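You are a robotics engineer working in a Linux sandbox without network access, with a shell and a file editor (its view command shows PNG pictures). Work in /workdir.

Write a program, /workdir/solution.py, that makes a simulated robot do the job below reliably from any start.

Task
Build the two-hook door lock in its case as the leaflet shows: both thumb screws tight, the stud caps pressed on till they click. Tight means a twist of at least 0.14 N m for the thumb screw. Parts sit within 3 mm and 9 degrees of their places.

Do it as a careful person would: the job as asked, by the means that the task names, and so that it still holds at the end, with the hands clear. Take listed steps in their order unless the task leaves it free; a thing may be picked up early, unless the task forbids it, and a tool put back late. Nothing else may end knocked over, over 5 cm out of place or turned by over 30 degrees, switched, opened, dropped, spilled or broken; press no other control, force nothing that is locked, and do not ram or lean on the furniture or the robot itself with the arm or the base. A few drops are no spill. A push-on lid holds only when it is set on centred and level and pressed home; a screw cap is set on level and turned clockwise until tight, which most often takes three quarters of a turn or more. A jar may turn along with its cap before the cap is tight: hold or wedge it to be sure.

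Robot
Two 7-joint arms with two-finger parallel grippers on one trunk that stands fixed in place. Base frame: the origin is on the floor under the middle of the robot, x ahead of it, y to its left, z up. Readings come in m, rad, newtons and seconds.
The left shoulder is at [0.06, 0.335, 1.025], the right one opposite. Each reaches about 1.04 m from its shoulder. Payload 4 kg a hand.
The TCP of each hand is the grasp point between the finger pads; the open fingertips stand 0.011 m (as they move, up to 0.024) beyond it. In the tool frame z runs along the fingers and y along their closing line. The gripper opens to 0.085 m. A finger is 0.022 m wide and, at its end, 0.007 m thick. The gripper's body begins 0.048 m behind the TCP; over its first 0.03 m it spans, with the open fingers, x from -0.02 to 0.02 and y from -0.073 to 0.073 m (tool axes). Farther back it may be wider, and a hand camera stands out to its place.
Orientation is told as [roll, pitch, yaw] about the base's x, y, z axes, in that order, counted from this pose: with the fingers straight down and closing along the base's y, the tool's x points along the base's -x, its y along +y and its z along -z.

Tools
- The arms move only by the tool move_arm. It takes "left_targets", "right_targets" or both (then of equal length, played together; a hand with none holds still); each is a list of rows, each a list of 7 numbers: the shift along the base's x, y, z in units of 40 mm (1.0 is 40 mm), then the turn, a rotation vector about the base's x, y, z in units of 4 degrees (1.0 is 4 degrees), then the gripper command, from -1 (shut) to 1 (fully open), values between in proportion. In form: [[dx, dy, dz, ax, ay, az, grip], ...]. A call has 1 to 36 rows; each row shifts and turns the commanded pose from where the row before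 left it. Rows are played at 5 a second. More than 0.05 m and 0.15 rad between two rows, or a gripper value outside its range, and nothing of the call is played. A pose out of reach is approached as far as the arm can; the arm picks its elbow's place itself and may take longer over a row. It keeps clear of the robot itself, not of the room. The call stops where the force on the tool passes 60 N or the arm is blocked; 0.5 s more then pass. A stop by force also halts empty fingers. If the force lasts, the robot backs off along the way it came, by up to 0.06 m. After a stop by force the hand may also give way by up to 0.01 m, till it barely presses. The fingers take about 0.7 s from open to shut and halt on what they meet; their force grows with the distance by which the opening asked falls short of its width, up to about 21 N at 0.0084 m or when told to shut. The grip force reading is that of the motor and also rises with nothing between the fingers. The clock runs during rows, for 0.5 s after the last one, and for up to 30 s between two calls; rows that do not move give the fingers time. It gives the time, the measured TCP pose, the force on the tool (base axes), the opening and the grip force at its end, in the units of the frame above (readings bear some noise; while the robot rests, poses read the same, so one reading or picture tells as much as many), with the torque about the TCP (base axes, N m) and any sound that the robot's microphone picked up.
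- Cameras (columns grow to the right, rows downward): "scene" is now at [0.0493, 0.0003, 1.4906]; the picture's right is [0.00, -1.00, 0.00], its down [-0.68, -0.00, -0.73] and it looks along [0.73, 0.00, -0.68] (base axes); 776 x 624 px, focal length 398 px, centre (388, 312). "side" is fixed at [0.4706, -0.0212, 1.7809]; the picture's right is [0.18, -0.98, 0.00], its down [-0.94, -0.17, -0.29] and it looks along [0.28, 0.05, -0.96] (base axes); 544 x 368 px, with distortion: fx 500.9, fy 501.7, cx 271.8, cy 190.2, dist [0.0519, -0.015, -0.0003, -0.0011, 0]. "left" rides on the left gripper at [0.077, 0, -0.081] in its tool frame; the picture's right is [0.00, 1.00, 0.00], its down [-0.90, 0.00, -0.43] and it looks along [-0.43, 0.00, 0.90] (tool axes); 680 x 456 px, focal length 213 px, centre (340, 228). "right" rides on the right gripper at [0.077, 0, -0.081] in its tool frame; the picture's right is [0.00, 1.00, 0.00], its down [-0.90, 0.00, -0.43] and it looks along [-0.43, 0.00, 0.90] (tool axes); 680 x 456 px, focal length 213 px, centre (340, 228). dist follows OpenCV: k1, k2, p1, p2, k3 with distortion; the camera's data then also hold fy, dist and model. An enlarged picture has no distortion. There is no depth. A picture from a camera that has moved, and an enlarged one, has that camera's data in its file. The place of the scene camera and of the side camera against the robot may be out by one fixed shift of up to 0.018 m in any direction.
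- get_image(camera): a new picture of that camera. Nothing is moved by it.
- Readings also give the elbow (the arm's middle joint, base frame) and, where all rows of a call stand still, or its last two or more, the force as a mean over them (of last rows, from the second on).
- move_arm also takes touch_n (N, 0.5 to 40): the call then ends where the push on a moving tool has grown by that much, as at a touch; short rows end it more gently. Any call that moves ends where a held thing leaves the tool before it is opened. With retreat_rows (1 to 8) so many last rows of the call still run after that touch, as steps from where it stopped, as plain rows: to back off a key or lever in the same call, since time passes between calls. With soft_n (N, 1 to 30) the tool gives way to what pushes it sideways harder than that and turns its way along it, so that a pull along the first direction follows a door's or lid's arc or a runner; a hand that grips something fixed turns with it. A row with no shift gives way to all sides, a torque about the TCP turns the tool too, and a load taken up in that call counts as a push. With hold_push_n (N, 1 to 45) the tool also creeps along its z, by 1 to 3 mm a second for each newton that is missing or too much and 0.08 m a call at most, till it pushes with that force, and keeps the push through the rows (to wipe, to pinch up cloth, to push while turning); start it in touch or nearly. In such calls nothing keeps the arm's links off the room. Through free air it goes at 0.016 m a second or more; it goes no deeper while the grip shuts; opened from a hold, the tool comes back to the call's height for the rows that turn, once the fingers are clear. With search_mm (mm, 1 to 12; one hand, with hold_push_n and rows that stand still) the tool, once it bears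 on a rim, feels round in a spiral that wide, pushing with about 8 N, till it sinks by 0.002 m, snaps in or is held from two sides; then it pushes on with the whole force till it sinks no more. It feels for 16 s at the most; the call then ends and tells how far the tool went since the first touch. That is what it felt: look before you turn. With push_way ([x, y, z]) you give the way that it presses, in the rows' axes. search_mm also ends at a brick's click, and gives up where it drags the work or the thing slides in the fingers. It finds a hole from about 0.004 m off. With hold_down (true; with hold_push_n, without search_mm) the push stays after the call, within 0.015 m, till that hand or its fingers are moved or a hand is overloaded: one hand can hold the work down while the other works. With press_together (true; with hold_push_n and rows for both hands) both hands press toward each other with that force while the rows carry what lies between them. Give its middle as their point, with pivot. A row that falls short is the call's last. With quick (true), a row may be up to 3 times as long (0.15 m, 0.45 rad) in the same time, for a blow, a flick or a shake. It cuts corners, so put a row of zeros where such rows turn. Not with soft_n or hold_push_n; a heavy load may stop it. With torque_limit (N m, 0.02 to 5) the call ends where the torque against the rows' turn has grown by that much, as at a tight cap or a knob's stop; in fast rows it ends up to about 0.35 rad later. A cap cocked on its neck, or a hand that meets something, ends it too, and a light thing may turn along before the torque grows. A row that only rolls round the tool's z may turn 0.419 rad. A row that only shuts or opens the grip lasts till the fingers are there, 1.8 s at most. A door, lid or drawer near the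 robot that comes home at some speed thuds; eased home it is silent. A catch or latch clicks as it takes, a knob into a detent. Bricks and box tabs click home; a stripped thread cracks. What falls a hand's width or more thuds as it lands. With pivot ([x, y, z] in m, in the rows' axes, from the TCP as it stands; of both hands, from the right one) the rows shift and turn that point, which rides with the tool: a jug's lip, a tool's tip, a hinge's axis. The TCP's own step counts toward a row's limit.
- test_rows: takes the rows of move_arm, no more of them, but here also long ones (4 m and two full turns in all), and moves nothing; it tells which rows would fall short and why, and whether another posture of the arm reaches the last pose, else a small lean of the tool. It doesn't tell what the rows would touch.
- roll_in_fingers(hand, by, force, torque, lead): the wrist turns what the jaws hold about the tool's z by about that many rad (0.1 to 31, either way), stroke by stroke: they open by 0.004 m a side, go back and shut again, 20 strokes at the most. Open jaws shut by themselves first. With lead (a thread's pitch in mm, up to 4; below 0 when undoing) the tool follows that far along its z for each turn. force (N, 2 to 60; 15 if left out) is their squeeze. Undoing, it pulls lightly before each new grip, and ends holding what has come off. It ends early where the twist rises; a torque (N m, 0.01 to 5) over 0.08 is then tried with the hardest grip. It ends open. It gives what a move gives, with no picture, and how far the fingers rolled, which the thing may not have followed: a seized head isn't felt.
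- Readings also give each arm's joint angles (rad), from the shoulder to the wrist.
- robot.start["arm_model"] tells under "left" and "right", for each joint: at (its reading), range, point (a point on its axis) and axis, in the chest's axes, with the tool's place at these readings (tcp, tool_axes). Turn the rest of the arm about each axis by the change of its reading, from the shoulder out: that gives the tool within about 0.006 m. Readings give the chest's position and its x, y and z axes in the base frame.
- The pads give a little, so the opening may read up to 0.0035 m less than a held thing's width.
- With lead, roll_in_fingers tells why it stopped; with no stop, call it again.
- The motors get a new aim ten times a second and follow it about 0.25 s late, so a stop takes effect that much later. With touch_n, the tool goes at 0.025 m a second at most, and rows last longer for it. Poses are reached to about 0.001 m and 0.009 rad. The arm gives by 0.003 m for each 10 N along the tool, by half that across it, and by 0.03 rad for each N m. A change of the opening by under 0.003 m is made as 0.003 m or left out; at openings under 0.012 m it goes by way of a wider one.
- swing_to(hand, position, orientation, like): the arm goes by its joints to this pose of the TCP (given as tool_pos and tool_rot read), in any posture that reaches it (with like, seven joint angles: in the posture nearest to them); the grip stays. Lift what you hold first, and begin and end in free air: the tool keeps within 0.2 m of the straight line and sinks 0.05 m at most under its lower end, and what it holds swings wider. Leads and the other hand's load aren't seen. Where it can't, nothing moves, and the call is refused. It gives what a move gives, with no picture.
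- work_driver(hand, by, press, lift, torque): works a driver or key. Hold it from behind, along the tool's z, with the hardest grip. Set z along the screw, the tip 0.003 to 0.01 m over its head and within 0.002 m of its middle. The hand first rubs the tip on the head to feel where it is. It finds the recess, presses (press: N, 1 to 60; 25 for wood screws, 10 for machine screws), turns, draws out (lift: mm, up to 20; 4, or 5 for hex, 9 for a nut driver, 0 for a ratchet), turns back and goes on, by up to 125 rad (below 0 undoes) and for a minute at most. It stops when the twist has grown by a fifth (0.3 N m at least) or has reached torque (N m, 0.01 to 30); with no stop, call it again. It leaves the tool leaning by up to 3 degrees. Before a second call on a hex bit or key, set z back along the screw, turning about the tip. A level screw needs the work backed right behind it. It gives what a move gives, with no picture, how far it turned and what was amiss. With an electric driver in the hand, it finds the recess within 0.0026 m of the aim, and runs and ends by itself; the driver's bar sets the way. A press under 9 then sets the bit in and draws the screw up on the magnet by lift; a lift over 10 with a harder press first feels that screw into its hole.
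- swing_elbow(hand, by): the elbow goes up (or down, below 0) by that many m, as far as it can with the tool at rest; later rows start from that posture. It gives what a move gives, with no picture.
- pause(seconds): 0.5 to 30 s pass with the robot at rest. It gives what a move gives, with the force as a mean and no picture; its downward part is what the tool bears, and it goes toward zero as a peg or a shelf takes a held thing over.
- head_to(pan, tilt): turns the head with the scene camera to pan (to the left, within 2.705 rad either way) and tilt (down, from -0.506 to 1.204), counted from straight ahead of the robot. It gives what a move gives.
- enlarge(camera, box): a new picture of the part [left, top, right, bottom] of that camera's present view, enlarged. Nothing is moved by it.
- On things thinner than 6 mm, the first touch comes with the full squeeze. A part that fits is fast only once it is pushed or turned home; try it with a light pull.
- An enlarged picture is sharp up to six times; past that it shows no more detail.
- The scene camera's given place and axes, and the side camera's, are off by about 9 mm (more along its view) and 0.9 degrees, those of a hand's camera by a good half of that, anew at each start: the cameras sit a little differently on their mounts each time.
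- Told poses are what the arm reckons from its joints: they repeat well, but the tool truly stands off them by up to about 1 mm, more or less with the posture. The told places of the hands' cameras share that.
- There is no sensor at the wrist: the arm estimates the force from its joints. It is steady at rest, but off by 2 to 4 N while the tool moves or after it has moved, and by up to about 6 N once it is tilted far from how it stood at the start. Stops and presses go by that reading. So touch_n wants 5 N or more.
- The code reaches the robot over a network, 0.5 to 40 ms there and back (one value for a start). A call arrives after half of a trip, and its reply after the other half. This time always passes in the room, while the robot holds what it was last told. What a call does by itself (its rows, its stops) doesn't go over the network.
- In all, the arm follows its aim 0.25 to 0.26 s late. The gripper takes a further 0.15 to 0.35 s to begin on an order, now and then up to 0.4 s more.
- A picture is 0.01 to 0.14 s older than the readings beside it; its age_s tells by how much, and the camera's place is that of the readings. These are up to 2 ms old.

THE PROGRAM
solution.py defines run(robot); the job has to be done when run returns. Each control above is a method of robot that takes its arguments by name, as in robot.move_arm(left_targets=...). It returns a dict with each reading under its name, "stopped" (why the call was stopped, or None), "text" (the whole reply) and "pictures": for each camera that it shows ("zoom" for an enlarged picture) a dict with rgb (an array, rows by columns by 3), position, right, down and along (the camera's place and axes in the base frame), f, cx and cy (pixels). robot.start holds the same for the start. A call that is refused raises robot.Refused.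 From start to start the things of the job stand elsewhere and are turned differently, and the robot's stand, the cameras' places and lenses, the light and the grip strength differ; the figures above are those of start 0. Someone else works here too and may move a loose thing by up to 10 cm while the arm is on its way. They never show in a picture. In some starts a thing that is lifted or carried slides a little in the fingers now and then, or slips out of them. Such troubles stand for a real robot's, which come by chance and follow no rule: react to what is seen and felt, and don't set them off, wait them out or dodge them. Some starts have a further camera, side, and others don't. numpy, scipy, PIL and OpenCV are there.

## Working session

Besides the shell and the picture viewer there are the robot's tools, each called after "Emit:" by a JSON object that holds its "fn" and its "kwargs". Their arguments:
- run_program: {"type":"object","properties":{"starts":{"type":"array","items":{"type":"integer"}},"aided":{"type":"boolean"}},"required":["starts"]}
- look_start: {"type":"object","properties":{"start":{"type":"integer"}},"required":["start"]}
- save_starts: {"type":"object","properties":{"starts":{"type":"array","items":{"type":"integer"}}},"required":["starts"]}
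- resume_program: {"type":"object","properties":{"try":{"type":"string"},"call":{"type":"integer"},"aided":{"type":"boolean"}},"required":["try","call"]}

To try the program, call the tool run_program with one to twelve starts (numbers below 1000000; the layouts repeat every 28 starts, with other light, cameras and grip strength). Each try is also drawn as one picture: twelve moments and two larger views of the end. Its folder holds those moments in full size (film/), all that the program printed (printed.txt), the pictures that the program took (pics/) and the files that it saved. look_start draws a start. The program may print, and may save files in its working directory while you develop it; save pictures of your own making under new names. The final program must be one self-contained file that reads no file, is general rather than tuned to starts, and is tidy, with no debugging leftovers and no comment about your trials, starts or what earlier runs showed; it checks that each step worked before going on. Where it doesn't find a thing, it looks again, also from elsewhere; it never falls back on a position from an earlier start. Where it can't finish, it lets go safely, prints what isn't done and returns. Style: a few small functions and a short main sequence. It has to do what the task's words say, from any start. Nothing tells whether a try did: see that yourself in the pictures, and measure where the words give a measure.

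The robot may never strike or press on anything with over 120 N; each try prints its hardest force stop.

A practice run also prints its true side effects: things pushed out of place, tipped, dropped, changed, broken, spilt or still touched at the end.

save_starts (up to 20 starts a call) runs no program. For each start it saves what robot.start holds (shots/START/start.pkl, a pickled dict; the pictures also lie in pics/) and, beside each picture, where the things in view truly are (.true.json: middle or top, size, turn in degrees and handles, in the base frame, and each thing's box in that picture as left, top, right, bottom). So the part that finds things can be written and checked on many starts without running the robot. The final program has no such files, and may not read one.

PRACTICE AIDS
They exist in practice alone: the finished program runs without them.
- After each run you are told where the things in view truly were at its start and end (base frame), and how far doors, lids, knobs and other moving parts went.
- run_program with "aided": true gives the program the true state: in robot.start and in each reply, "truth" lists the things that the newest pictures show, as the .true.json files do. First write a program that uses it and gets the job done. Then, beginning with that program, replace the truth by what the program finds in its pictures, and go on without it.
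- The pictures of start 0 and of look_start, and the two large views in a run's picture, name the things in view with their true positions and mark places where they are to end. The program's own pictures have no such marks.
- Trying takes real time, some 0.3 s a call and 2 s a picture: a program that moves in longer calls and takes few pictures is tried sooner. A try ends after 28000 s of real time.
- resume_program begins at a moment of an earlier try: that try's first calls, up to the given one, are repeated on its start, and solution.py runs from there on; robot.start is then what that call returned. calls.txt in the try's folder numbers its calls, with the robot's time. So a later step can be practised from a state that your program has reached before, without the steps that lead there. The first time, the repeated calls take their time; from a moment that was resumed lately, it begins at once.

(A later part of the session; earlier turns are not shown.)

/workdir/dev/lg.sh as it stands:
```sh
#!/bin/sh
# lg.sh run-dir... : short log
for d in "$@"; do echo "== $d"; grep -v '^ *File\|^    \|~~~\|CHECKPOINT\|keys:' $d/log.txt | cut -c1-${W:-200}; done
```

View /workdir/tmp/m.png

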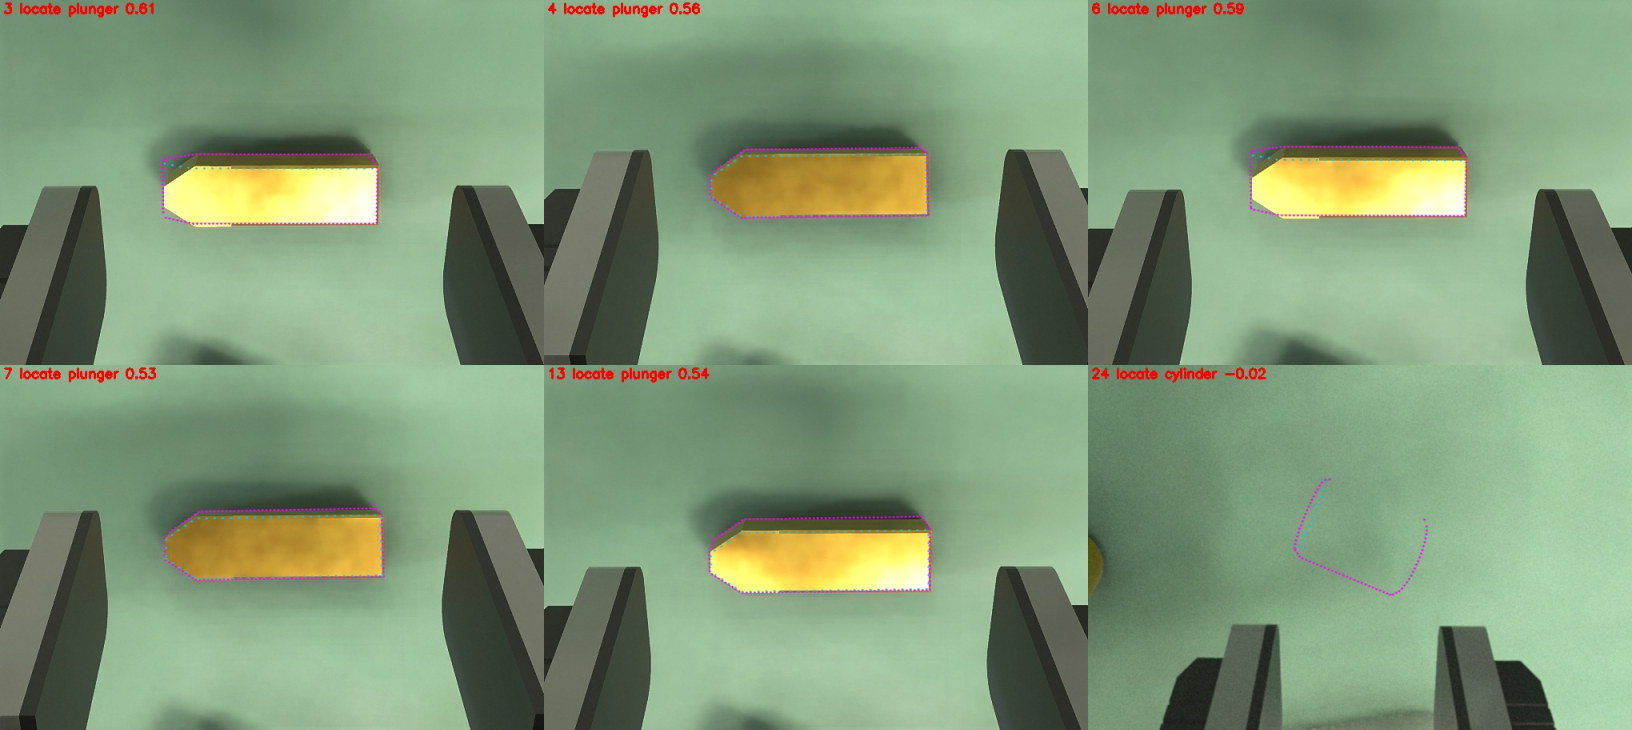

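```bash
cd /workdir; W=170 dev/lg.sh runs/022_start14 | grep -v "tuck\|reach True\|PICK" | cut -d' ' -f1,3- | sed 's/  */ /g; s/\[ /[/g; s/fit locate_in_hand/IH/; s/fit locate_lock lock/LL/' | awk '{ if ($3=="IH") {split($0,a,"|"); print a[1]} else print}' | grep -v "fit inspect" | head -220
```

```text
==
0s o0 STEP 1 get_ready
26s o0 gauge 0.82
43s o0 gauge 0.68
43s o0 STEP 2 survey
66s o0 SURVEY wanted 22 found 22
66s o0 STEP 3 set_up_case
91s o1 fit locate case 0.62 [-0.4 0.2 -0.1 0. 0. 0.1]
100s o1 picked right 62 open 61.9 cost 4.3 stance [675. -70. 795. -93. 0. -0.] goal [630. 10. 740.] [0. 0. 100.]
100s o1 SETDOWN case [630. 10. 740.] [0. 0. 100.]
113s o2 IH case 0.59 [0.1 -0.1 -0.1 0.1 -0. -0.2] 
120s o2 STEP 4 fit_part plunger
146s o3 fit locate plunger 0.68 [-1.8 0.4 -0.1 0. 0. 0.3]
156s o3 picked left 12 open 12.1 cost 2.4 stance [574. 382. 806. 311. -0. -0.] goal [655.2 -15. 743. ] [0. 0. 100.]
170s o4 IH plunger 0.68 [-0.5 0.2 -0. 0.1 -0.1 -0.7] 
170s o5 LL 0.54 [1.1 0.1 0.6 0. -0. -0.1]
175s o5 touch plunger [-0.5 -0.3 -0.6 0.1 0.2 0.2] level -0.6
175s o5 pressed True [-0.5 -0.3 -0.6 0.1 0.2 0.2] [0.2, -0.5, 4.7]
179s o6 LL 0.54 [-0.3 -0.2 -0.5 -0. -0. 0.1]
179s o7 VERIFY plunger 0.53 [-0.3 -0.6 -0.5 0.5 0.1 -0. ] level [-0.2 -0.9 -0. ]
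179s o7 STEP 5 fit_part detent
194s o8 fit locate detent 0.79 [-1.2 -0.4 0.2 0. 0. -2. ]
212s o8 picked left 18 open 18.0 cost 1.4 stance [528. 347. 806. 157. 0. 0.] goal [636.5 40.4 743. ] [0. 0. 99.9]
216s o9 IH detent 0.54 [-1.1 0.1 -0.3 0. 0.2 -0.6] 
216s o10 LL 0.54 [-0.7 -0.9 0.3 -0.3 -0. -0.1]
222s o10 touch detent [-0.4 -0.2 1.3 -0. 0. -0.1] level 0.1
224s o10 pressed True [-0.4 -0.4 1.1 -0.1 0.1 0. ] [-1.9, 0.4, 11.7]
229s o11 LL 0.58 [-0.1 -0.3 -0.1 -0.1 0. 0.1]
229s o12 VERIFY detent 0.54 [0.4 -0.2 0.3 0.3 -0.2 -0.5] level [0.5 -0.3 -0.5]
229s o12 STEP 6 fit_part guide
244s o13 fit locate guide 0.74 [-1.3 0.2 0.2 0. 0. 1.3]
266s o13 picked left 18 open 18.0 cost 2.2 stance [668. 109. 806. 123. 0. 0.] goal [612.3 -26.7 743. ] [0. 0. 99.9]
273s o14 IH guide 0.79 [-0.4 0.3 0. 0.1 -0. -0.4] 
273s o15 LL 0.52 [0.2 1. -0.2 0.1 -0.1 -0.1]
278s o15 touch guide [-0.4 -0.5 0. 0.2 0.2 -0.1] level 0.2
278s o15 pressed True [-0.4 -0.5 0. 0.2 0.2 -0.1] [0.2, -1.0, 1.7]
282s o16 LL 0.54 [0.4 -0.2 0.1 0.1 -0. -0. ]
282s o17 VERIFY guide 0.70 [-0.3 -1.1 0.6 0.2 -0. -0.3] level [-0.3 -0.8 -0.3]
282s o17 STEP 7 fit_part guide
293s o18 fit locate guide 0.80 [0.4 -1.4 0.1 0. 0. 3.6]
302s o18 picked left 18 open 18.0 cost 2.2 stance [515. 263. 806. 111. -0. -0.] goal [602. 37.2 743. ] [0. 0. 99.8]
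312s o19 IH guide 0.76 [-0.4 0.3 0. 0.1 -0. -0.4] 
312s o20 LL 0.52 [-0.1 0.1 -0.1 -0.1 0. 0.1]
319s o20 touch guide [0. 0.5 0.2 -0.2 -0.1 -0. ] level 0.2
319s o20 pressed True [0. 0.5 0.2 -0.2 -0.1 -0. ] [0.6, 0.6, 1.2]
322s o21 LL 0.52 [-0. -0.2 0.2 -0.1 -0. 0.1]
322s o22 VERIFY guide 0.56 [0.4 0. 0.6 2. 0.1 -0.2] level [0.4 -1.1 -0.1]
322s o22 STEP 8 fit_part hub
330s o23 fit locate hub 0.76 [0.1 -0.6 0.1 0. 0. -0.5]
350s o23 picked left 34.8 open 34.7 cost 3.2 stance [526. 202. 804. 82. 0. 0.] goal [635.8 10.5 743. ] [0. 0. 100.]
352s o24 IH hub 0.73 [0.3 0.2 -0.1 0.1 -0.2 -0. ] 
352s o25 LL 0.63 [-0.4 -0.4 -0.4 -0.1 -0. -0.1]
356s o25 touch hub [-0.3 -0.6 0.7 0.2 -0.2 -0.1] level 0.6
356s o25 pressed True [-0.3 -0.6 0.7 0.2 -0.2 -0.1] [0.1, -0.2, 2.0]
360s o26 LL 0.62 [0.1 -0. 0.4 -0.1 -0. -0. ]
360s o27 VERIFY hub 0.73 [-0.2 -0.1 0. 0.4 -0.3 0.2] level [-0.2 -0.1 0.1]
360s o27 STEP 9 fit_part hook
384s o28 fit locate hook 0.65 [-1.3 0.5 0.3 0. 0. 0.3]
395s o28 picked right 22 open 22.0 cost 1.8 stance [556. 55. 804. -279. 0. -0.] goal [645.5 -47.1 743. ] [0. 0. 99.9]
405s o29 IH hook 0.70 [-0.1 -0. -0.1 -0. -0.3 0.7] 
405s o30 LL 0.56 [-0.2 1.2 0.3 0.1 0.1 -0. ]
413s o30 touch hook [0.1 -0.1 -0.1 -0.1 0.1 -0.4] level -0.2
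413s o30 pressed True [0.1 -0.1 -0.1 -0.1 0.1 -0.4] [0.1, 0.0, -0.4]
417s o31 LL 0.57 [0. -0.3 -0.2 0.1 0. -0.2]
417s o32 VERIFY hook 0.70 [0.1 -0.6 0.6 0.1 -0.3 0.1] level [0.1 -0.4 0.1]
417s o32 STEP 10 fit_part hook
428s o33 fit locate hook 0.59 [-1. -0.7 0.1 0. 0. 0.1]
447s o33 picked left 5 open 4.9 cost 9.0 stance [605. 251. 810. 299. 0. -0.] goal [625.7 68.1 743. ] [0. 0. 99.7]
456s o34 IH hook 0.57 [0.9 0.1 -0.2 -0.1 -0.1 -0. ] 
456s o35 LL 0.56 [0.3 -0.7 0.5 -0.1 -0.1 0.2]
466s o35 touch hook [-0.2 0. 0. 0.2 -0.1 0.2] level -0.1
466s o35 pressed True [-0.2 0. 0. 0.2 -0.1 0.2] [-0.1, -3.1, 2.5]
470s o36 LL 0.53 [0.3 0.3 0.2 -0.1 -0.1 0. ]
470s o37 VERIFY hook 0.69 [-0. -0.2 0.2 -0.2 -0.1 0.6] level [-0.1 -0.1 0.6]
470s o37 STEP 11 fit_part bar
478s o38 fit locate bar 0.83 [-0.3 -0.3 0.8 0.7 0.4 -0.1]
486s o38 picked left 13 open 12.8 cost 1.9 stance [698. 205. 812. 270. 1. 1.] goal [619.3 7.6 752. ] [0. 0. -80.1]
499s o39 IH bar 0.77 [-0. 0. -0.1 0. -0.2 -0. ] 
499s o40 LL 0.62 [-0.5 -0.1 0.6 -0. 0. -0. ]
508s o40 touch bar [-0.6 -0.5 1. -0.3 0.1 -0. ] level -0.2
509s o40 pressed True [-0.6 -0.6 0.8 -0.5 0.2 -0. ] [-3.4, 2.0, 12.4]
514s o41 LL 0.63 [-0.1 -0.1 -0.2 -0. -0. 0. ]
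514s o42 VERIFY bar 0.82 [-0.3 -0.7 0.5 0. 0.3 -0.1] level [-0.2 -0.7 -0.1]
514s o42 STEP 12 fit_part faceplate
531s o43 fit locate faceplate 0.92 [-0.2 -0. 0. 0. 0. -0. ]
540s o43 picked right 4 open 3.6 cost 1.4 stance [539. -136. 806. -95. 0. -0.] goal [641.5 11.4 743. ] [0. 0. 99.9]
554s o44 IH faceplate 0.63 [-0. -0.1 0.1 0.2 0.1 -0. ] 
554s o45 LL 0.65 [-0.6 0.6 0.2 0. -0. 0.1]
565s o45 touch faceplate [0.4 -0.5 -0.2 -0.3 0.1 -0.1] level 0.0
565s o45 pressed True [0.4 -0.5 -0.2 -0.3 0.1 -0.1] [-0.6, -0.1, 1.9]
568s o46 LL 0.57 [-0.3 0.1 0.3 0.1 -0. 0.2]
568s o47 VERIFY faceplate 0.88 [0.3 -0.9 -0. -0.8 0.3 -0.2] level [0.3 -0.7 -0.2]
568s o47 STEP 13 fit_part cover
597s o48 fit locate cover 0.84 [-2. 0.9 0.1 0. 0.1 -0. ]
621s o48 picked left 58 open 58.0 cost 5.8 stance [774. 209. 806. 90. 9. -0.] goal [627.8 9.8 761. ] [0. 0. 100.2]
638s o49 IH cover 0.75 [1.4 0. -0. -0. 0.5 0.2] 
638s o50 LL 0.60 [0.4 0.1 0.2 0. -0. -0.6]
642s o50 touch cover [-0.1 -0.5 1.8 -0.1 -0.2 -0. ] level -0.1
643s o50 pressed True [-0.5 -0.5 1.3 -0.5 -0. 0.2] [-0.8, 1.3, 8.4]
648s o51 LL 0.69 [0.1 -0.1 0. 0. -0.1 0.3]
648s o52 VERIFY cover 0.85 [-0.4 -0.6 0.7 0.2 -0.2 -0.1] level [-0.3 -0.6 -0.1]
648s o52 STEP 14 fit_part screw
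668s o53 fit locate screw 0.47 [-0.6 0.9 -0.2 0. 0. -1.5] | 0.48 [-0.6 0.9 -0.2 0. 0. 19.7]
688s o53 picked right 19.8 open 20.0 cost 3.9 stance [824. -405. 811. -220. 20. -0.] goal [630.7 -87.5 756.2] [0. 0. 129.9]
701s o54 IH screw 0.56 [0. -0. 0. 0. 0. 0.1] 
701s o55 LL 0.80 [-0.2 0.2 0.7 -0. 0.1 0. ]
710s o55 touch screw [-0.2 0.3 -0.3 -0. -0.2 0.1] level -0.9
710s o55 pressed True [-0.2 0.3 -0.3 -0. -0.2 0.1] [-1.1, 0.5, -0.5]
714s o56 LL 0.79 [0.1 -0. -0.2 -0.1 0. -0. ]
714s o57 VERIFY screw 0.66 [-0.1 -0.3 0.3 0.1 0.1 0.1] level [-0.1 -0.3 0.2]
714s o57 STEP 15 fit_part screw
727s o58 fit locate screw 0.58 [-0.2 -1.1 -0.1 0. 0. 0.3]
736s o58 picked left 19.8 open 19.6 cost 3.9 stance [782. 12. 811. 165. 20. -0.] goal [597.6 101.8 756.2] [0. 0. 9.9]
739s o59 IH screw 0.61 [-0.4 0. -0.1 -0. 0. -0.1] 
739s o60 LL 0.81 [0.8 -1. 1.1 -0.1 -0. 0. ]
744s o60 touch screw [0.4 0.3 -0.6 -0.2 0. 0.2] level -0.9
744s o60 pressed True [0.4 0.3 -0.6 -0.2 0. 0.2] [0.8, -1.8, 2.1]
747s o61 LL 0.79 [0.2 0.1 0.4 -0.1 -0. -0. ]
747s o62 VERIFY screw 0.63 [0.2 -0.5 0.2 -0.1 0.1 0.3] level [0.3 -0.4 0.2]
747s o62 STEP 16 tighten_screws
755s o63 LL 0.58 [-0.2 0.6 -0.5 0.1 0.1 -0. ]
824s o63 text: roll_in_fingers fingers rolled: 17.104 | strokes: 6
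824s o63 rolled 31 0.15 [598.1 101.8 794.3] [0.07, -0.08, 0.18] None
895s o63 text: roll_in_fingers fingers rolled: 15.533 | strokes: 6
895s o63 rolled 31 0.15 [597.2 101.5 792.2] [-0.21, -0.03, 0.11] None
933s o63 text: roll_in_fingers fingers rolled: 5.166 | strokes: 4 | stopped: the twist at the wrist rose to the torque asked for
933s o63 rolled 31 0.15 [597.4 101.4 791.6] [0.18, -0.1, 0.12] None
940s o63 text: roll_in_fingers fingers rolled: 0.995 | strokes: 1
940s o63 rolled 1 0.25 [596.2 101. 791.5] [0.35, 0.05, -0.12] None
952s o63 text: roll_in_fingers fingers rolled: 0.035 | strokes: 2 | stopped: the twist at the wrist rose to the torque asked for
952s o63 rolled 1 0.15 [596.3 101.2 791.4] [0.53, 0.13, 0.02] None
956s o64 LL 0.50 [-1.2 -0.7 -0.3 -0.1 0. 0.1]
956s o65 VERIFY screw 0.75 [-0.1 -1. -0.4 0.2 0. 0.1] level [-0.1 -0.8 0.1]
981s o66 LL 0.56 [0.2 0.9 -0.6 0. 0.2 -0.1]
1053s o66 text: roll_in_fingers fingers rolled: 17.977 | strokes: 6
1053s o66 rolled 31 0.15 [630.1 -87.2 795.6] [0.13, -0.02, 0.0] None
1124s o66 text: roll_in_fingers fingers rolled: 15.882 | strokes: 6
1124s o66 rolled 31 0.15 [629.7 -87. 795.5] [0.19, 0.06, -0.08] None
1172s o66 text: roll_in_fingers fingers rolled: 3.822 | strokes: 4 | stopped: the grip shut on nothing
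1172s o66 rolled 31 0.15 [629.9 -87.7 798. ] [-0.18, 0.14, -0.08] None
1174s o66 text: roll_in_fingers fingers rolled: 0.0 | strokes: 0 | stopped: the jaws are shut, and hold nothing
1174s o66 rolled 31 0.15 [629.9 -87.7 798. ] [-0.18, 0.14, -0.08] None
1176s o66 text: roll_in_fingers fingers rolled: 0.0 | strokes: 0 | stopped: the jaws are shut, and hold nothing
1176s o66 rolled 31 0.15 [629.8 -87.8 798. ] [-0.16, 0.12, -0.09] None
1178s o66 text: roll_in_fingers fingers rolled: 0.0 | strokes: 0 | stopped: the jaws are shut, and hold nothing
1178s o66 rolled 31 0.15 [629.9 -87.8 798. ] [-0.19, 0.11, -0.1] None
1181s o67 LL 0.81 [-0.3 0.1 0.3 -0. 0. 0.1]
1181s o68 VERIFY screw 0.60 [-0.2 -0.3 -0.7 -0.2 -0.1 -0.2] level [-0. -0.4 0.1]
1181s o68 TROUBLE the screw is not tight
1233s o69 LL 0.56 [1.1 -0.5 0.2 0.1 0. -0. ]
1250s o69 text: roll_in_fingers fingers rolled: 0.035 | strokes: 2 | stopped: the twist at the wrist rose to the torque asked for
1250s o69 rolled 31 0.15 [598.7 101.8 792.8] [0.29, -0.04, 0.08] None
1258s o69 text: roll_in_fingers fingers rolled: 0.995 | strokes: 1
1258s o69 rolled 1 0.25 [598.5 100.7 793. ] [0.07, -0.19, 0.25] None
1270s o69 text: roll_in_fingers fingers rolled: 0.035 | strokes: 2 | stopped: the twist at the wrist rose to the torque asked for
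1270s o69 rolled 1 0.15 [598.1 100.7 793.2] [0.06, -0.02, 0.21] None
1273s o70 LL 0.70 [0.1 -1. 0.5 -0.2 0.2 -0.1]
1273s o71 VERIFY screw 0.73 [0.3 -0.5 -0.7 -0.2 0.2 0.1] level [-0. -0.6 0. ]
1289s o72 LL 0.62 [-0.8 0.9 0.3 -0.1 -0. 0.1]
1307s o72 text: roll_in_fingers fingers rolled: 0.035 | strokes: 2 | stopped: the twist at the wrist rose to the torque asked for
1307s o72 rolled 31 0.15 [630.3 -87.8 792.8] [-0.19, -0.02, -0.09] None
1315s o72 text: roll_in_fingers fingers rolled: 0.995 | strokes: 1
1315s o72 rolled 1 0.25 [630.2 -87.3 792.8] [0.0, 0.04, -0.14] None
1326s o72 text: roll_in_fingers fingers rolled: 0.035 | strokes: 2 | stopped: the twist at the wrist rose to the torque asked for
1326s o72 rolled 1 0.15 [629.7 -87.8 793.1] [-0.05, 0.04, -0.13] None
1330s o73 LL 0.49 [0.3 0.5 -0.3 0.1 0.1 -0.2]
1330s o74 VERIFY screw 0.71 [-0.2 -0.2 -0. 0. 0.1 -0.2] level [-0.1 -0.2 -0.2]
1330s o74 STEP 17 fit_part backplate
1338s o75 fit locate backplate 0.85 [-0.6 0.4 0.9 0. 0. 0. ]
1360s o75 picked right 48 open 48.1 cost 1.4 stance [706. -314. 798. -94. -0. -0.] goal [626.1 9.3 764. ] [0. 0. 99.7]
1375s o76 IH backplate 0.83 [0.1 0.1 0.1 0. 0.1 -0. ] 
1375s o77 LL 0.70 [-0.2 -0.3 0.6 -0. -0.1 0.1]
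1385s o77 touch backplate [0.2 0.1 0.3 0. 0.1 -0.1] level -0.5
1385s o77 pressed True [0.2 0.1 0.3 0. 0.1 -0.1] [-0.5, -0.2, -0.4]
1388s o78 LL 0.71 [-0. -0.6 -0.2 -0.1 -0.1 0. ]
1388s o79 VERIFY backplate 0.84 [0.2 -0.6 0.8 -0.1 0.2 -0.2] level [0.4 -0.7 -0.1]
1388s o79 STEP 18 fit_part spindle
1403s o80 fit locate spindle 0.71 [-0.6 1. 0. 0. 0. -1. ]
1413s o80 picked right 8 open 7.9 cost 2.6 stance [780. -354. 837. -180. 10. -0.] goal [635.2 10.2 743. ] [0. 0. 100.]
1417s o81 IH spindle 0.68 [-0.3 0. -0. -0.1 -0. 0.2] 
1417s o82 LL 0.65 [0.2 0.4 0.3 -0. 0.1 0. ]
1422s o82 touch spindle [0. -0.3 8.8 -0. 0. -0.1] level -0.6
1424s o82 pressed False [0.1 -2.2 8.2 -0.5 -0.1 -0.2] [-2.6, -0.7, 11.2]
1428s o83 IH spindle 0.50 [0.5 0.2 0.1 0.1 0.1 0.5] 
1428s o84 LL 0.62 [0.4 -0.2 0.2 0. 0.1 0. ]
1434s o84 touch spindle [0.6 -0.4 7.6 -0.1 0. 0.4] level -0.8
1435s o84 pressed False [0.3 -1.4 7.2 -0.6 -0.2 0.5] [-2.0, -0.8, 11.0]
1439s o85 IH spindle 0.54 [0.1 0.1 0. -0. -0. -0.1] 
1439s o86 LL 0.60 [-0.2 0. 0.1 0.1 0.1 -0.1]
1446s o86 touch spindle [0. -0.1 7.3 0.1 0. 0. ] level -0.9
1448s o86 pressed False [0.3 -1. 7. -0.4 -0.2 -0.1] [-2.7, -1.4, 11.2]
1452s o87 IH spindle 0.55 [-0. 0.2 -0. -0.2 -0.1 -0.3] 
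1452s o88 LL 0.58 [-0. 0.1 -0.1 0.1 0.1 -0. ]
1465s o88 touch spindle [-0.4 0.4 -0.1 0. -0. -0.2] level -0.8
1465s o88 pressed True [-0.4 0.4 -0.1 0. -0. -0.2] [0.7, 0.2, -0.5]
1468s o89 LL 0.61 [-0.2 -0.2 -0. 0.1 0.2 0. ]
1468s o90 VERIFY spindle 0.73 [-0.4 0.1 0.3 -0.1 0.2 -0.3] level [-0.2 0.3 0.1]
1468s o90 STEP 19 fit_part lever
1472s o91 fit locate lever 0.60 [-0.8 0. -0.2 0. 0. -0.1]
1482s o91 picked right 19 open 18.7 cost 3.8 stance [774. -61. 802. -149. 10. 0.] goal [634.9 10.3 773. ] [0. 0. 100.]
1490s o92 IH lever 0.72 [0.2 -0. -0.4 -0.2 0. 0.2] 
1490s o93 LL 0.76 [-0.2 0.7 0.5 0.1 -0. 0.1]
1494s o93 touch lever [0.1 -0.4 -0.4 -0.2 -0.2 0. ] level -0.6
1494s o93 pressed True [0.1 -0.4 -0.4 -0.2 -0.2 0. ] [-1.4, -0.9, 2.5]
1498s o94 LL 0.77 [0.1 -0.1 0.2 0.1 -0. -0.1]
1498s o95 VERIFY lever 0.70 [0.6 0. -0.3 0.8 -0.1 0.1] level [0.6 -0.2 0.2]
1498s o95 STEP 20 fit_part cylinder
1502s o96 fit locate cylinder 0.67 [-0.5 0.6 -0.2 0. 0. -2.2] | 0.72 [-0.5 0.6 -0.2 0. 0. 165.7]
1521s o96 picked right 17 open 16.7 cost 1.4 stance [568. -400. 810. -286. 0. -0.] goal [639. -20.3 764. ] [0. 0. 99.7]
1538s o97 IH cylinder 0.71 [0.9 -0.1 0.1 0.1 0.3 -0.2] 
1538s o98 LL 0.58 [0.1 0. -0.5 0.1 -0.1 -0.1]
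1544s o98 touch cylinder [-0.1 -0.4 0.3 -0.1 0.1 -0.2] level -0.2
1544s o98 pressed True [-0.1 -0.4 0.3 -0.1 0.1 -0.2] [0.3, 1.2, -0.6]
1547s o99 LL 0.58 [-0.1 -0.1 -0.2 -0. -0.1 0. ]
1547s o100 VERIFY cylinder 0.75 [0.3 -1.2 -0.2 0.3 -0.8 -0.2] level [0.2 -1.3 -0.2]
1547s o100 STEP 21 fit_part handle
1552s o101 fit locate handle 0.76 [-0.4 -0. 0.2 0. 0. 0.1]
1558s o101 picked right 14 open 14.0 cost 1.4 stance [616. -411. 829. -88. -0. -0.] goal [612.9 7. 773. ] [0. 0. -80.3]
1574s o102 IH handle 0.58 [0.2 0.1 0. 0.1 0.1 -0.4] 
1574s o103 LL 0.63 [0.5 -0.7 0.1 0. -0.1 -0. ]
```

```bash
cd /workdir && wc -l src/*.py && cat src/00_head.py src/10_geometry.py src/20_parts.py
```

```text
   16 src/00_head.py
  203 src/10_geometry.py
  102 src/20_parts.py
  135 src/22_kinds.py
   34 src/25_gripper.py
  209 src/30_vision.py
  218 src/35_survey.py
  227 src/40_hand.py
  198 src/50_plan.py
  282 src/60_bench.py
  204 src/70_job.py
 1828 total
"""Builds the two-hook door lock. Lengths are in mm and angles in degrees unless a name says otherwise."""
import itertools
from dataclasses import dataclass
from functools import cache, cached_property

import cv2
import numpy as np
from numpy.linalg import inv, norm
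from scipy import ndimage
from scipy.optimize import linear_sum_assignment
from scipy.spatial.distance import cdist
from scipy.spatial.transform import Rotation

VOXEL = 0.5
LOWER, UPPER = 0, -1
X, Y, Z = np.eye(3)
# ---------------------------------------------------------------- poses and solids

def pose(xyz=(0, 0, 0), yaw=0.0, rot=None):
    """A 4 x 4 pose from a place and either a yaw or a rotation matrix."""
    T = np.eye(4)
    T[:3, :3] = turn((0, 0, yaw)) if rot is None else rot
    T[:3, 3] = xyz
    return T


def turn(vector):
    return Rotation.from_rotvec(np.array(vector, float), degrees=True).as_matrix()


def turn_vector(rot):
    return Rotation.from_matrix(rot[:3, :3]).as_rotvec(degrees=True)


def apply(T, points):
    return np.asarray(points, float) @ T[:3, :3].T + T[:3, 3]


def nudge(T, step):
    """T shifted by step[:3] and turned about its own origin by step[3:]."""
    return pose(T[:3, 3] + step[:3], rot=turn(step[3:]) @ T[:3, :3])


def offset(T, origin):
    """The step that nudges origin to T."""
    return np.r_[T[:3, 3] - origin[:3, 3], turn_vector(T[:3, :3] @ origin[:3, :3].T)]


def freedom(T, shifts, turns, frame=None):
    """The likely nudges of T as columns: shifts along and turns about the axes of a frame (the base's, at T)."""
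    frame = pose(T[:3, 3]) if frame is None else frame
    axes, arm = frame[:3, :3], T[:3, 3] - frame[:3, 3]
    swing = np.radians(np.cross(axes.T, arm).T)
    return np.block([[axes, swing], [np.zeros((3, 3)), axes]]) * np.r_[shifts, turns]


def unit(v):
    return v / np.maximum(norm(v, axis=-1, keepdims=True), 1e-9)


def arccos(value):
    return np.degrees(np.arccos(np.clip(value, -1, 1)))


def righting(up):
    """The least turn that makes a direction point straight up."""
    return turn(arccos(up[2]) * (unit(np.cross(up, Z)) if norm(up[:2]) > 1e-6 else X))


def heading(degrees):
    return np.array([np.cos(np.radians(degrees)), np.sin(np.radians(degrees))])


def bearing(v):
    return np.degrees(np.arctan2(v[1], v[0]))


def circle(r, x=0.0, y=0.0, corners=28):
    return heading(np.arange(corners) * 360 / corners).T * r + (x, y)


def rectangle(x0, x1, y0, y1, r=0.0):
    (x0, x1), (y0, y1) = sorted((x0, x1)), sorted((y0, y1))
    corners = np.array([(x1 - r, y1 - r), (x0 + r, y1 - r), (x0 + r, y0 + r), (x1 - r, y0 + r)])
    if not r:
        return corners
    return np.array([c + r * heading(90 * k + a) for k, c in enumerate(corners) for a in (0, 30, 60, 90)])


def mirrored(half):
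    """A whole outline from its half at x >= 0."""
    return np.array(list(half) + [(-x, y) for x, y in half[::-1] if x])


def box_crossing(low, high, points, way):
    """How far along its way each point's ray enters and leaves a box."""
    cuts = np.stack([(low - points) / (way + 1e-9), (high - points) / (way + 1e-9)])
    return np.maximum(cuts.min(0).max(-1), 0.5), cuts.max(0).min(-1)


class Solid:
    """An outline drawn out from low to high along an axis, whose place in the outline z then takes.

    top and foot are (height, inset) of a taper at that end; a hole takes material away and shows one rim."""

    def __init__(self, outline, low, high, top=None, foot=None, hole=False, rim=UPPER, along="z"):
        outline = np.array(outline, float)
        x, y = outline.T
        if (np.sum(x * np.roll(y, -1) - y * np.roll(x, -1)) < 0) != hole:
            outline = outline[::-1]
        outward = unit(np.roll(outline, -1, 0) - outline)[:, ::-1] * (1, -1)
        before = np.roll(outward, 1, 0)
        mitre = (outward + before) / (1 + np.sum(outward * before, 1))[:, None]
        levels = [(low, foot[1]), (low + foot[0], 0)] if foot else [(low, 0)]
        levels += [(high - top[0], 0), (high, top[1])] if top else [(high, 0)]
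        self.rings = np.array([np.c_[outline - mitre * inset, np.full(len(x), z)] for z, inset in levels])
        self.hole, self.rim, self.axes = hole, rim, {"x": [2, 1, 0], "y": [0, 2, 1], "z": [0, 1, 2]}[along]

    def edges(self):
        """The edges as (start, end, normal of one face, normal of the other)."""
        here, ahead = self.rings, np.roll(self.rings, -1, 1)
        sides = unit(np.cross(ahead[:-1] - here[:-1], here[1:] - here[:-1]))
        cap = np.broadcast_to((0.0, 0.0, 1.0), here[:1].shape)
        faces = np.concatenate([-cap, sides, cap])
        around = np.stack([here, ahead, faces[:-1], faces[1:]], 2)
        upright = np.stack([here[:-1], here[1:], sides, np.roll(sides, 1, 1)], 2)
        edges = around[self.rim] if self.hole else np.concatenate([around, upright])
        return edges.reshape(-1, 4, 3)[..., self.axes]

    def draw(self, mask, project):
        """Draws the solid's silhouette into a mask."""
        rings = np.round(project(self.rings[..., self.axes]) * 16).astype(np.int32)
        walls = np.stack([rings[0], np.roll(rings[0], 1, 0), np.roll(rings[-1], 1, 0), rings[-1]], 1)
        for face in (*rings, *walls):
            cv2.fillPoly(mask, [face], 1, shift=4)

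    def stamp(self, filled, corner):
        """Draws the solid into a voxel grid."""
        grid = filled.transpose(self.axes)
        rings = (self.rings - corner[self.axes]) / VOXEL
        heights = rings[:, 0, 2]
        for k in range(max(0, round(heights[0]) - self.hole), min(grid.shape[2], round(heights[-1]) + 1 + self.hole)):
            at = np.interp(k, heights, np.arange(len(rings)))
            below = min(int(at), len(rings) - 2)
            outline = rings[below] + (at - below) * (rings[below + 1] - rings[below])
            mask = np.zeros(grid.shape[:2], np.uint8)
            cv2.fillPoly(mask, [np.round(outline[:, 1::-1] * 16).astype(np.int32)], 1, shift=4)
            grid[:, :, k][mask > 0] = not self.hole


class Shape:
    """A rigid body made of solids, with its edges, its inside and points on its skin."""

    def __init__(self, *solids):
        self.solids = solids
        self.measure(np.concatenate([solid.edges() for solid in solids]))

    def measure(self, edges):
        self.edges, one, other = edges, edges[:, 2], edges[:, 3]
        self.sharp = (np.sum(one * other, 1) < 0.6) | (np.maximum(one[:, 2], other[:, 2]) > 0.999)
        self.low, self.high = self.edges[:, 0].min(0), self.edges[:, 0].max(0)
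        self.middle, self.radius = (self.low + self.high) / 2, norm(self.high - self.low) / 2
        self.corner = self.low - 2 * VOXEL
        self.corners = np.array(list(itertools.product(*zip(self.low, self.high))))

    @cached_property
    def filled(self):
        grid = np.zeros(np.ceil((self.high - self.corner) / VOXEL).astype(int) + 3, bool)
        for solid in self.solids:
            solid.stamp(grid, self.corner)
        return grid

    @cached_property
    def centroid(self):
        return np.argwhere(self.filled).mean(0) * VOXEL + self.corner

    @cached_property
    def core(self):
        return ndimage.binary_erosion(self.filled)

    @cached_property
    def skin(self):
        cells = np.argwhere(self.filled & ~self.core)
        cells = cells[np.random.default_rng(0).permutation(len(cells))]
        points = cells[np.unique(cells // 4, axis=0, return_index=True)[1]] * VOXEL + self.corner
        return np.clip(points, self.low, self.high)

    def draw(self, mask, T, project):
        for solid in self.solids:
            if not solid.hole:
                solid.draw(mask, lambda points: project(apply(T, points)))

    def hides(self, points, eye):
        """Which of the points lie behind this body as seen from the eye (all in its frame)."""
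        way = unit(eye - points)
        enter, leave = box_crossing(self.low, self.high, points, way)
        hidden = np.zeros(len(points), bool)
        crossing = np.flatnonzero(leave > enter)
        if len(crossing):
            steps = np.linspace(enter[crossing], leave[crossing], int(min(70, (leave - enter).max() / 0.7)) + 2)
            cells = np.round((points[crossing] + steps[..., None] * way[crossing] - self.corner) / VOXEL).astype(int)
            hidden[crossing] = self.core[cells[..., 0], cells[..., 1], cells[..., 2]].any(0)
        return hidden


class Assembly(Shape):
    """Several (shape, pose) pairs taken as one body."""

    def __init__(self, bodies):
        self.bodies = bodies
        self.measure(np.concatenate([shape.edges @ T[:3, :3].T + np.outer((1, 1, 0, 0), T[:3, 3]) for shape, T in bodies]))
        self.skin = np.concatenate([apply(T, shape.skin) for shape, T in bodies])

    def draw(self, mask, T, project):
        for shape, place in self.bodies:
            shape.draw(mask, T @ place, project)

    def hides(self, points, eye):
        return np.any([shape.hides(apply(inv(T), points), apply(inv(T), eye)) for shape, T in self.bodies], 0)
# ---------------------------------------------------------------- the shapes of the parts

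BEVEL = (0.3, 0.3)
BOTH = (-1, 1)
STAND_HOLES = (-50, 0, 50)


def pin(r, x, y, low, high, taper=(3.0, 1.2)):
    return Solid(circle(r, x, y), low, high, top=taper)


def bore(r, x, y, low, high, rim=UPPER):
    return Solid(circle(r, x, y), low, high, hole=True, rim=rim)


def block(x0, x1, y0, y1, low, high, r=0.0, **kind):
    return Solid(rectangle(x0, x1, y0, y1, r), low, high, **kind)


def case_shape():
    ring = heading(np.linspace(129, 411, 12)).T
    solids = [block(-110, 110, -31, 31, 0, 3, r=4, top=BEVEL), block(-20, 20, 28, 31, 0, 7.5, top=BEVEL),
              block(18, 40, -22.3, 1.3, 3, 8), block(19.2, 38.8, -21.1, 0.1, 3, 8, hole=True),
              block(-37.6, -20.4, -25, 4.5, 3, 8), block(-36.3, -21.7, -25, 3.2, 3, 8, hole=True),
              Solid(np.r_[15.1 * ring, 13.8 * ring[::-1]] + (0, -5), 3, 8)]
    for s in BOTH:
        solids += [block(20 * s, 110 * s, 28, 31, 0, 21, top=BEVEL), block(107 * s, 110 * s, -26.5, 31, 0, 21, top=BEVEL),
                   block(20 * s, 44 * s, 16.5, 28, 3, 8), block(21.4 * s, 42.6 * s, 17.8, 27.5, 3, 8, hole=True),
                   pin(6.5, 96 * s, 17, 3, 21, (0.5, 0.5)), bore(2.8, 96 * s, 17, 9, 21),
                   pin(3.5, 92 * s, -11, 3, 29), pin(4, 58 * s, -5, 3, 19.5)]
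        solids += [pin(2, x * s, y, 3, 9, (2.5, 1)) for x, y in ((8.7, 13), (49.3, -22), (66.7, -22))]
    return Shape(*solids)


CRANK = [(6, 9.6), (6, 17), (4.2, 21.2), (0, 23)]


def hook_shape():
    boss = mirrored([(6, -9.6), (9.2, -6.3), (11, -2.3), (11, 2.3), (9.2, 6.3)] + CRANK)
    claw = [(-6, -38), (-2.9, -44), (4.1, -47), (13, -46), (19, -41), (21, -34), (20, -29.1), (14.1, -29.1),
            (13, -35), (10, -37), (6, -35)]
    return Shape(Solid(list(boss) + claw, 0, 9, top=BEVEL), bore(4.5, 0, 0, 0, 9), pin(2.5, 0, 17, 9, 17))


def hub_shape():
    disc = [(2, -11.8), (5.8, -10.5), (9, -7.9), (11.1, -4.4), (11.9, -0.5), (11.4, 3.4), (9.7, 6.9), (7, 9.5)]
    return Shape(Solid(mirrored(disc + CRANK), 0, 9, top=BEVEL), block(-4.65, 4.65, -4.65, 4.65, 0, 9, hole=True),
                 pin(2.5, 0, 17, 9, 17))


def faceplate_shape():
    outline = [(125, 0), (125, 18), (-125, 18), (-125, 0)]
    for x, height in ((-58, 10), (-29, 12), (58, 10)):
        outline += [(x - 7, 0), (x - 7, height), (x + 7, height), (x + 7, 0)]
    solids = [Solid(outline, -20, -16, along="y")]
    for s in BOTH:
        solids += [block(82 * s, 102 * s, -16, 10, 0, 12), bore(4.05, 92 * s, 0, 0, 12)]
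    return Shape(*solids)


def cover_shape():
    solids = [block(-110, 110, -29, 29, 0, 3, r=4, top=BEVEL), bore(6.5, 0, -7, 0, 3)]
    for s in BOTH:
        solids += [bore(3.3, 96 * s, 15, 0, 3), bore(4.1, 92 * s, -13, 0, 3), pin(3, 62 * s, 16, 3, 28, (3, 1))]
    return Shape(*solids)


def backplate_shape():
    return Shape(block(-76, 76, -24, 24, 0, 9, r=9, top=(0.5, 0.5)), bore(6.5, 0, -10, 0, 9), bore(9, -32, -8, 0, 9),
                 bore(3.55, -62, 13, 0, 9), bore(3.55, 62, 13, 0, 9))


def handle_shape():
    arch = mirrored([(34, 41.8), (42, 38.2), (46, 30), (47, 0), (36.3, 0), (34, 25), (29.2, 29.6)])
    foot = mirrored([(7.2, 44.3), (9, 54), (9, 62), (7.8, 66.5), (4.5, 69.8), (0, 71)])[:, ::-1]
    solids = [Solid(arch, -7, 7, top=(1, 1), foot=(1, 1), along="y")]
    for s in BOTH:
        solids += [Solid(foot * (s, 1), 0, 8, top=(0.5, 0.5)), bore(3.55, 62 * s, 0, 0, 8)]
    return Shape(*solids)


def lever_shape():
    half = [(0, -9.5), (4.7, -8.2), (8.2, -4.7), (9.5, 0), (8.1, 5.1), (5, 28), (2.4, 31)]
    return Shape(Solid(mirrored(half)[:, ::-1], 0, 16, top=(0.6, 0.6)),
                 block(-4.5, 4.5, -4.5, 4.5, 0, 13, hole=True, rim=LOWER))


SHAPES = {
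    "case": case_shape(), "hook": hook_shape(), "hub": hub_shape(), "faceplate": faceplate_shape(),
    "cover": cover_shape(), "backplate": backplate_shape(), "handle": handle_shape(), "lever": lever_shape(),
    "plunger": Shape(Solid(mirrored([(2, -21), (6, -15), (6, 21)]), 0, 11, top=BEVEL)),
    "detent": Shape(block(-8, 8, -9, 9, 0, 13.2, top=BEVEL, foot=(0.5, 0.5)), bore(3.6, 0, 0, 13, 13.2)),
    "guide": Shape(block(-9, 9, -4, 4, 0, 15.8, top=(0.5, 0.5), foot=(0.5, 0.5))),
    "bar": Shape(block(-70, 70, -6.5, 6.5, 0, 6, r=4.5, top=BEVEL), *(bore(3.35, x, 0, 0, 6) for x in (-58, 0, 58))),
    "screw": Shape(Solid(circle(9.9), 11.5, 22, top=(0.7, 0.7), foot=(0.7, 0.7)), Solid(circle(3), 0, 11.5, foot=(2, 1))),
    "spindle": Shape(block(-4, 4, -4, 4, 0, 43, top=(2, 1.5))),
    "cylinder": Shape(Solid(circle(8.5), 0, 22, top=(0.7, 0.7), foot=(1.5, 1)), bore(5.5, 0, 0, 21.8, 22),
                      block(-0.7, 0.7, -4.3, 4.3, 21, 22, hole=True)),
    "cap": Shape(Solid(circle(7), 0, 12, top=(2, 3)), bore(3.7, 0, 0, 0, 8, LOWER)),
    "rack": Shape(block(-40, 40, -5, 5, 0, 4), block(40, 50, -65, 65, 0, 10), block(-50, -40, -65, 65, 0, 10)),
    "stand": Shape(block(-75, 75, -16, 16, 0, 18.5, r=3, top=(0.5, 0.5)), *(bore(3.1, x, 0, 4, 18.5) for x in STAND_HOLES)),
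}
```

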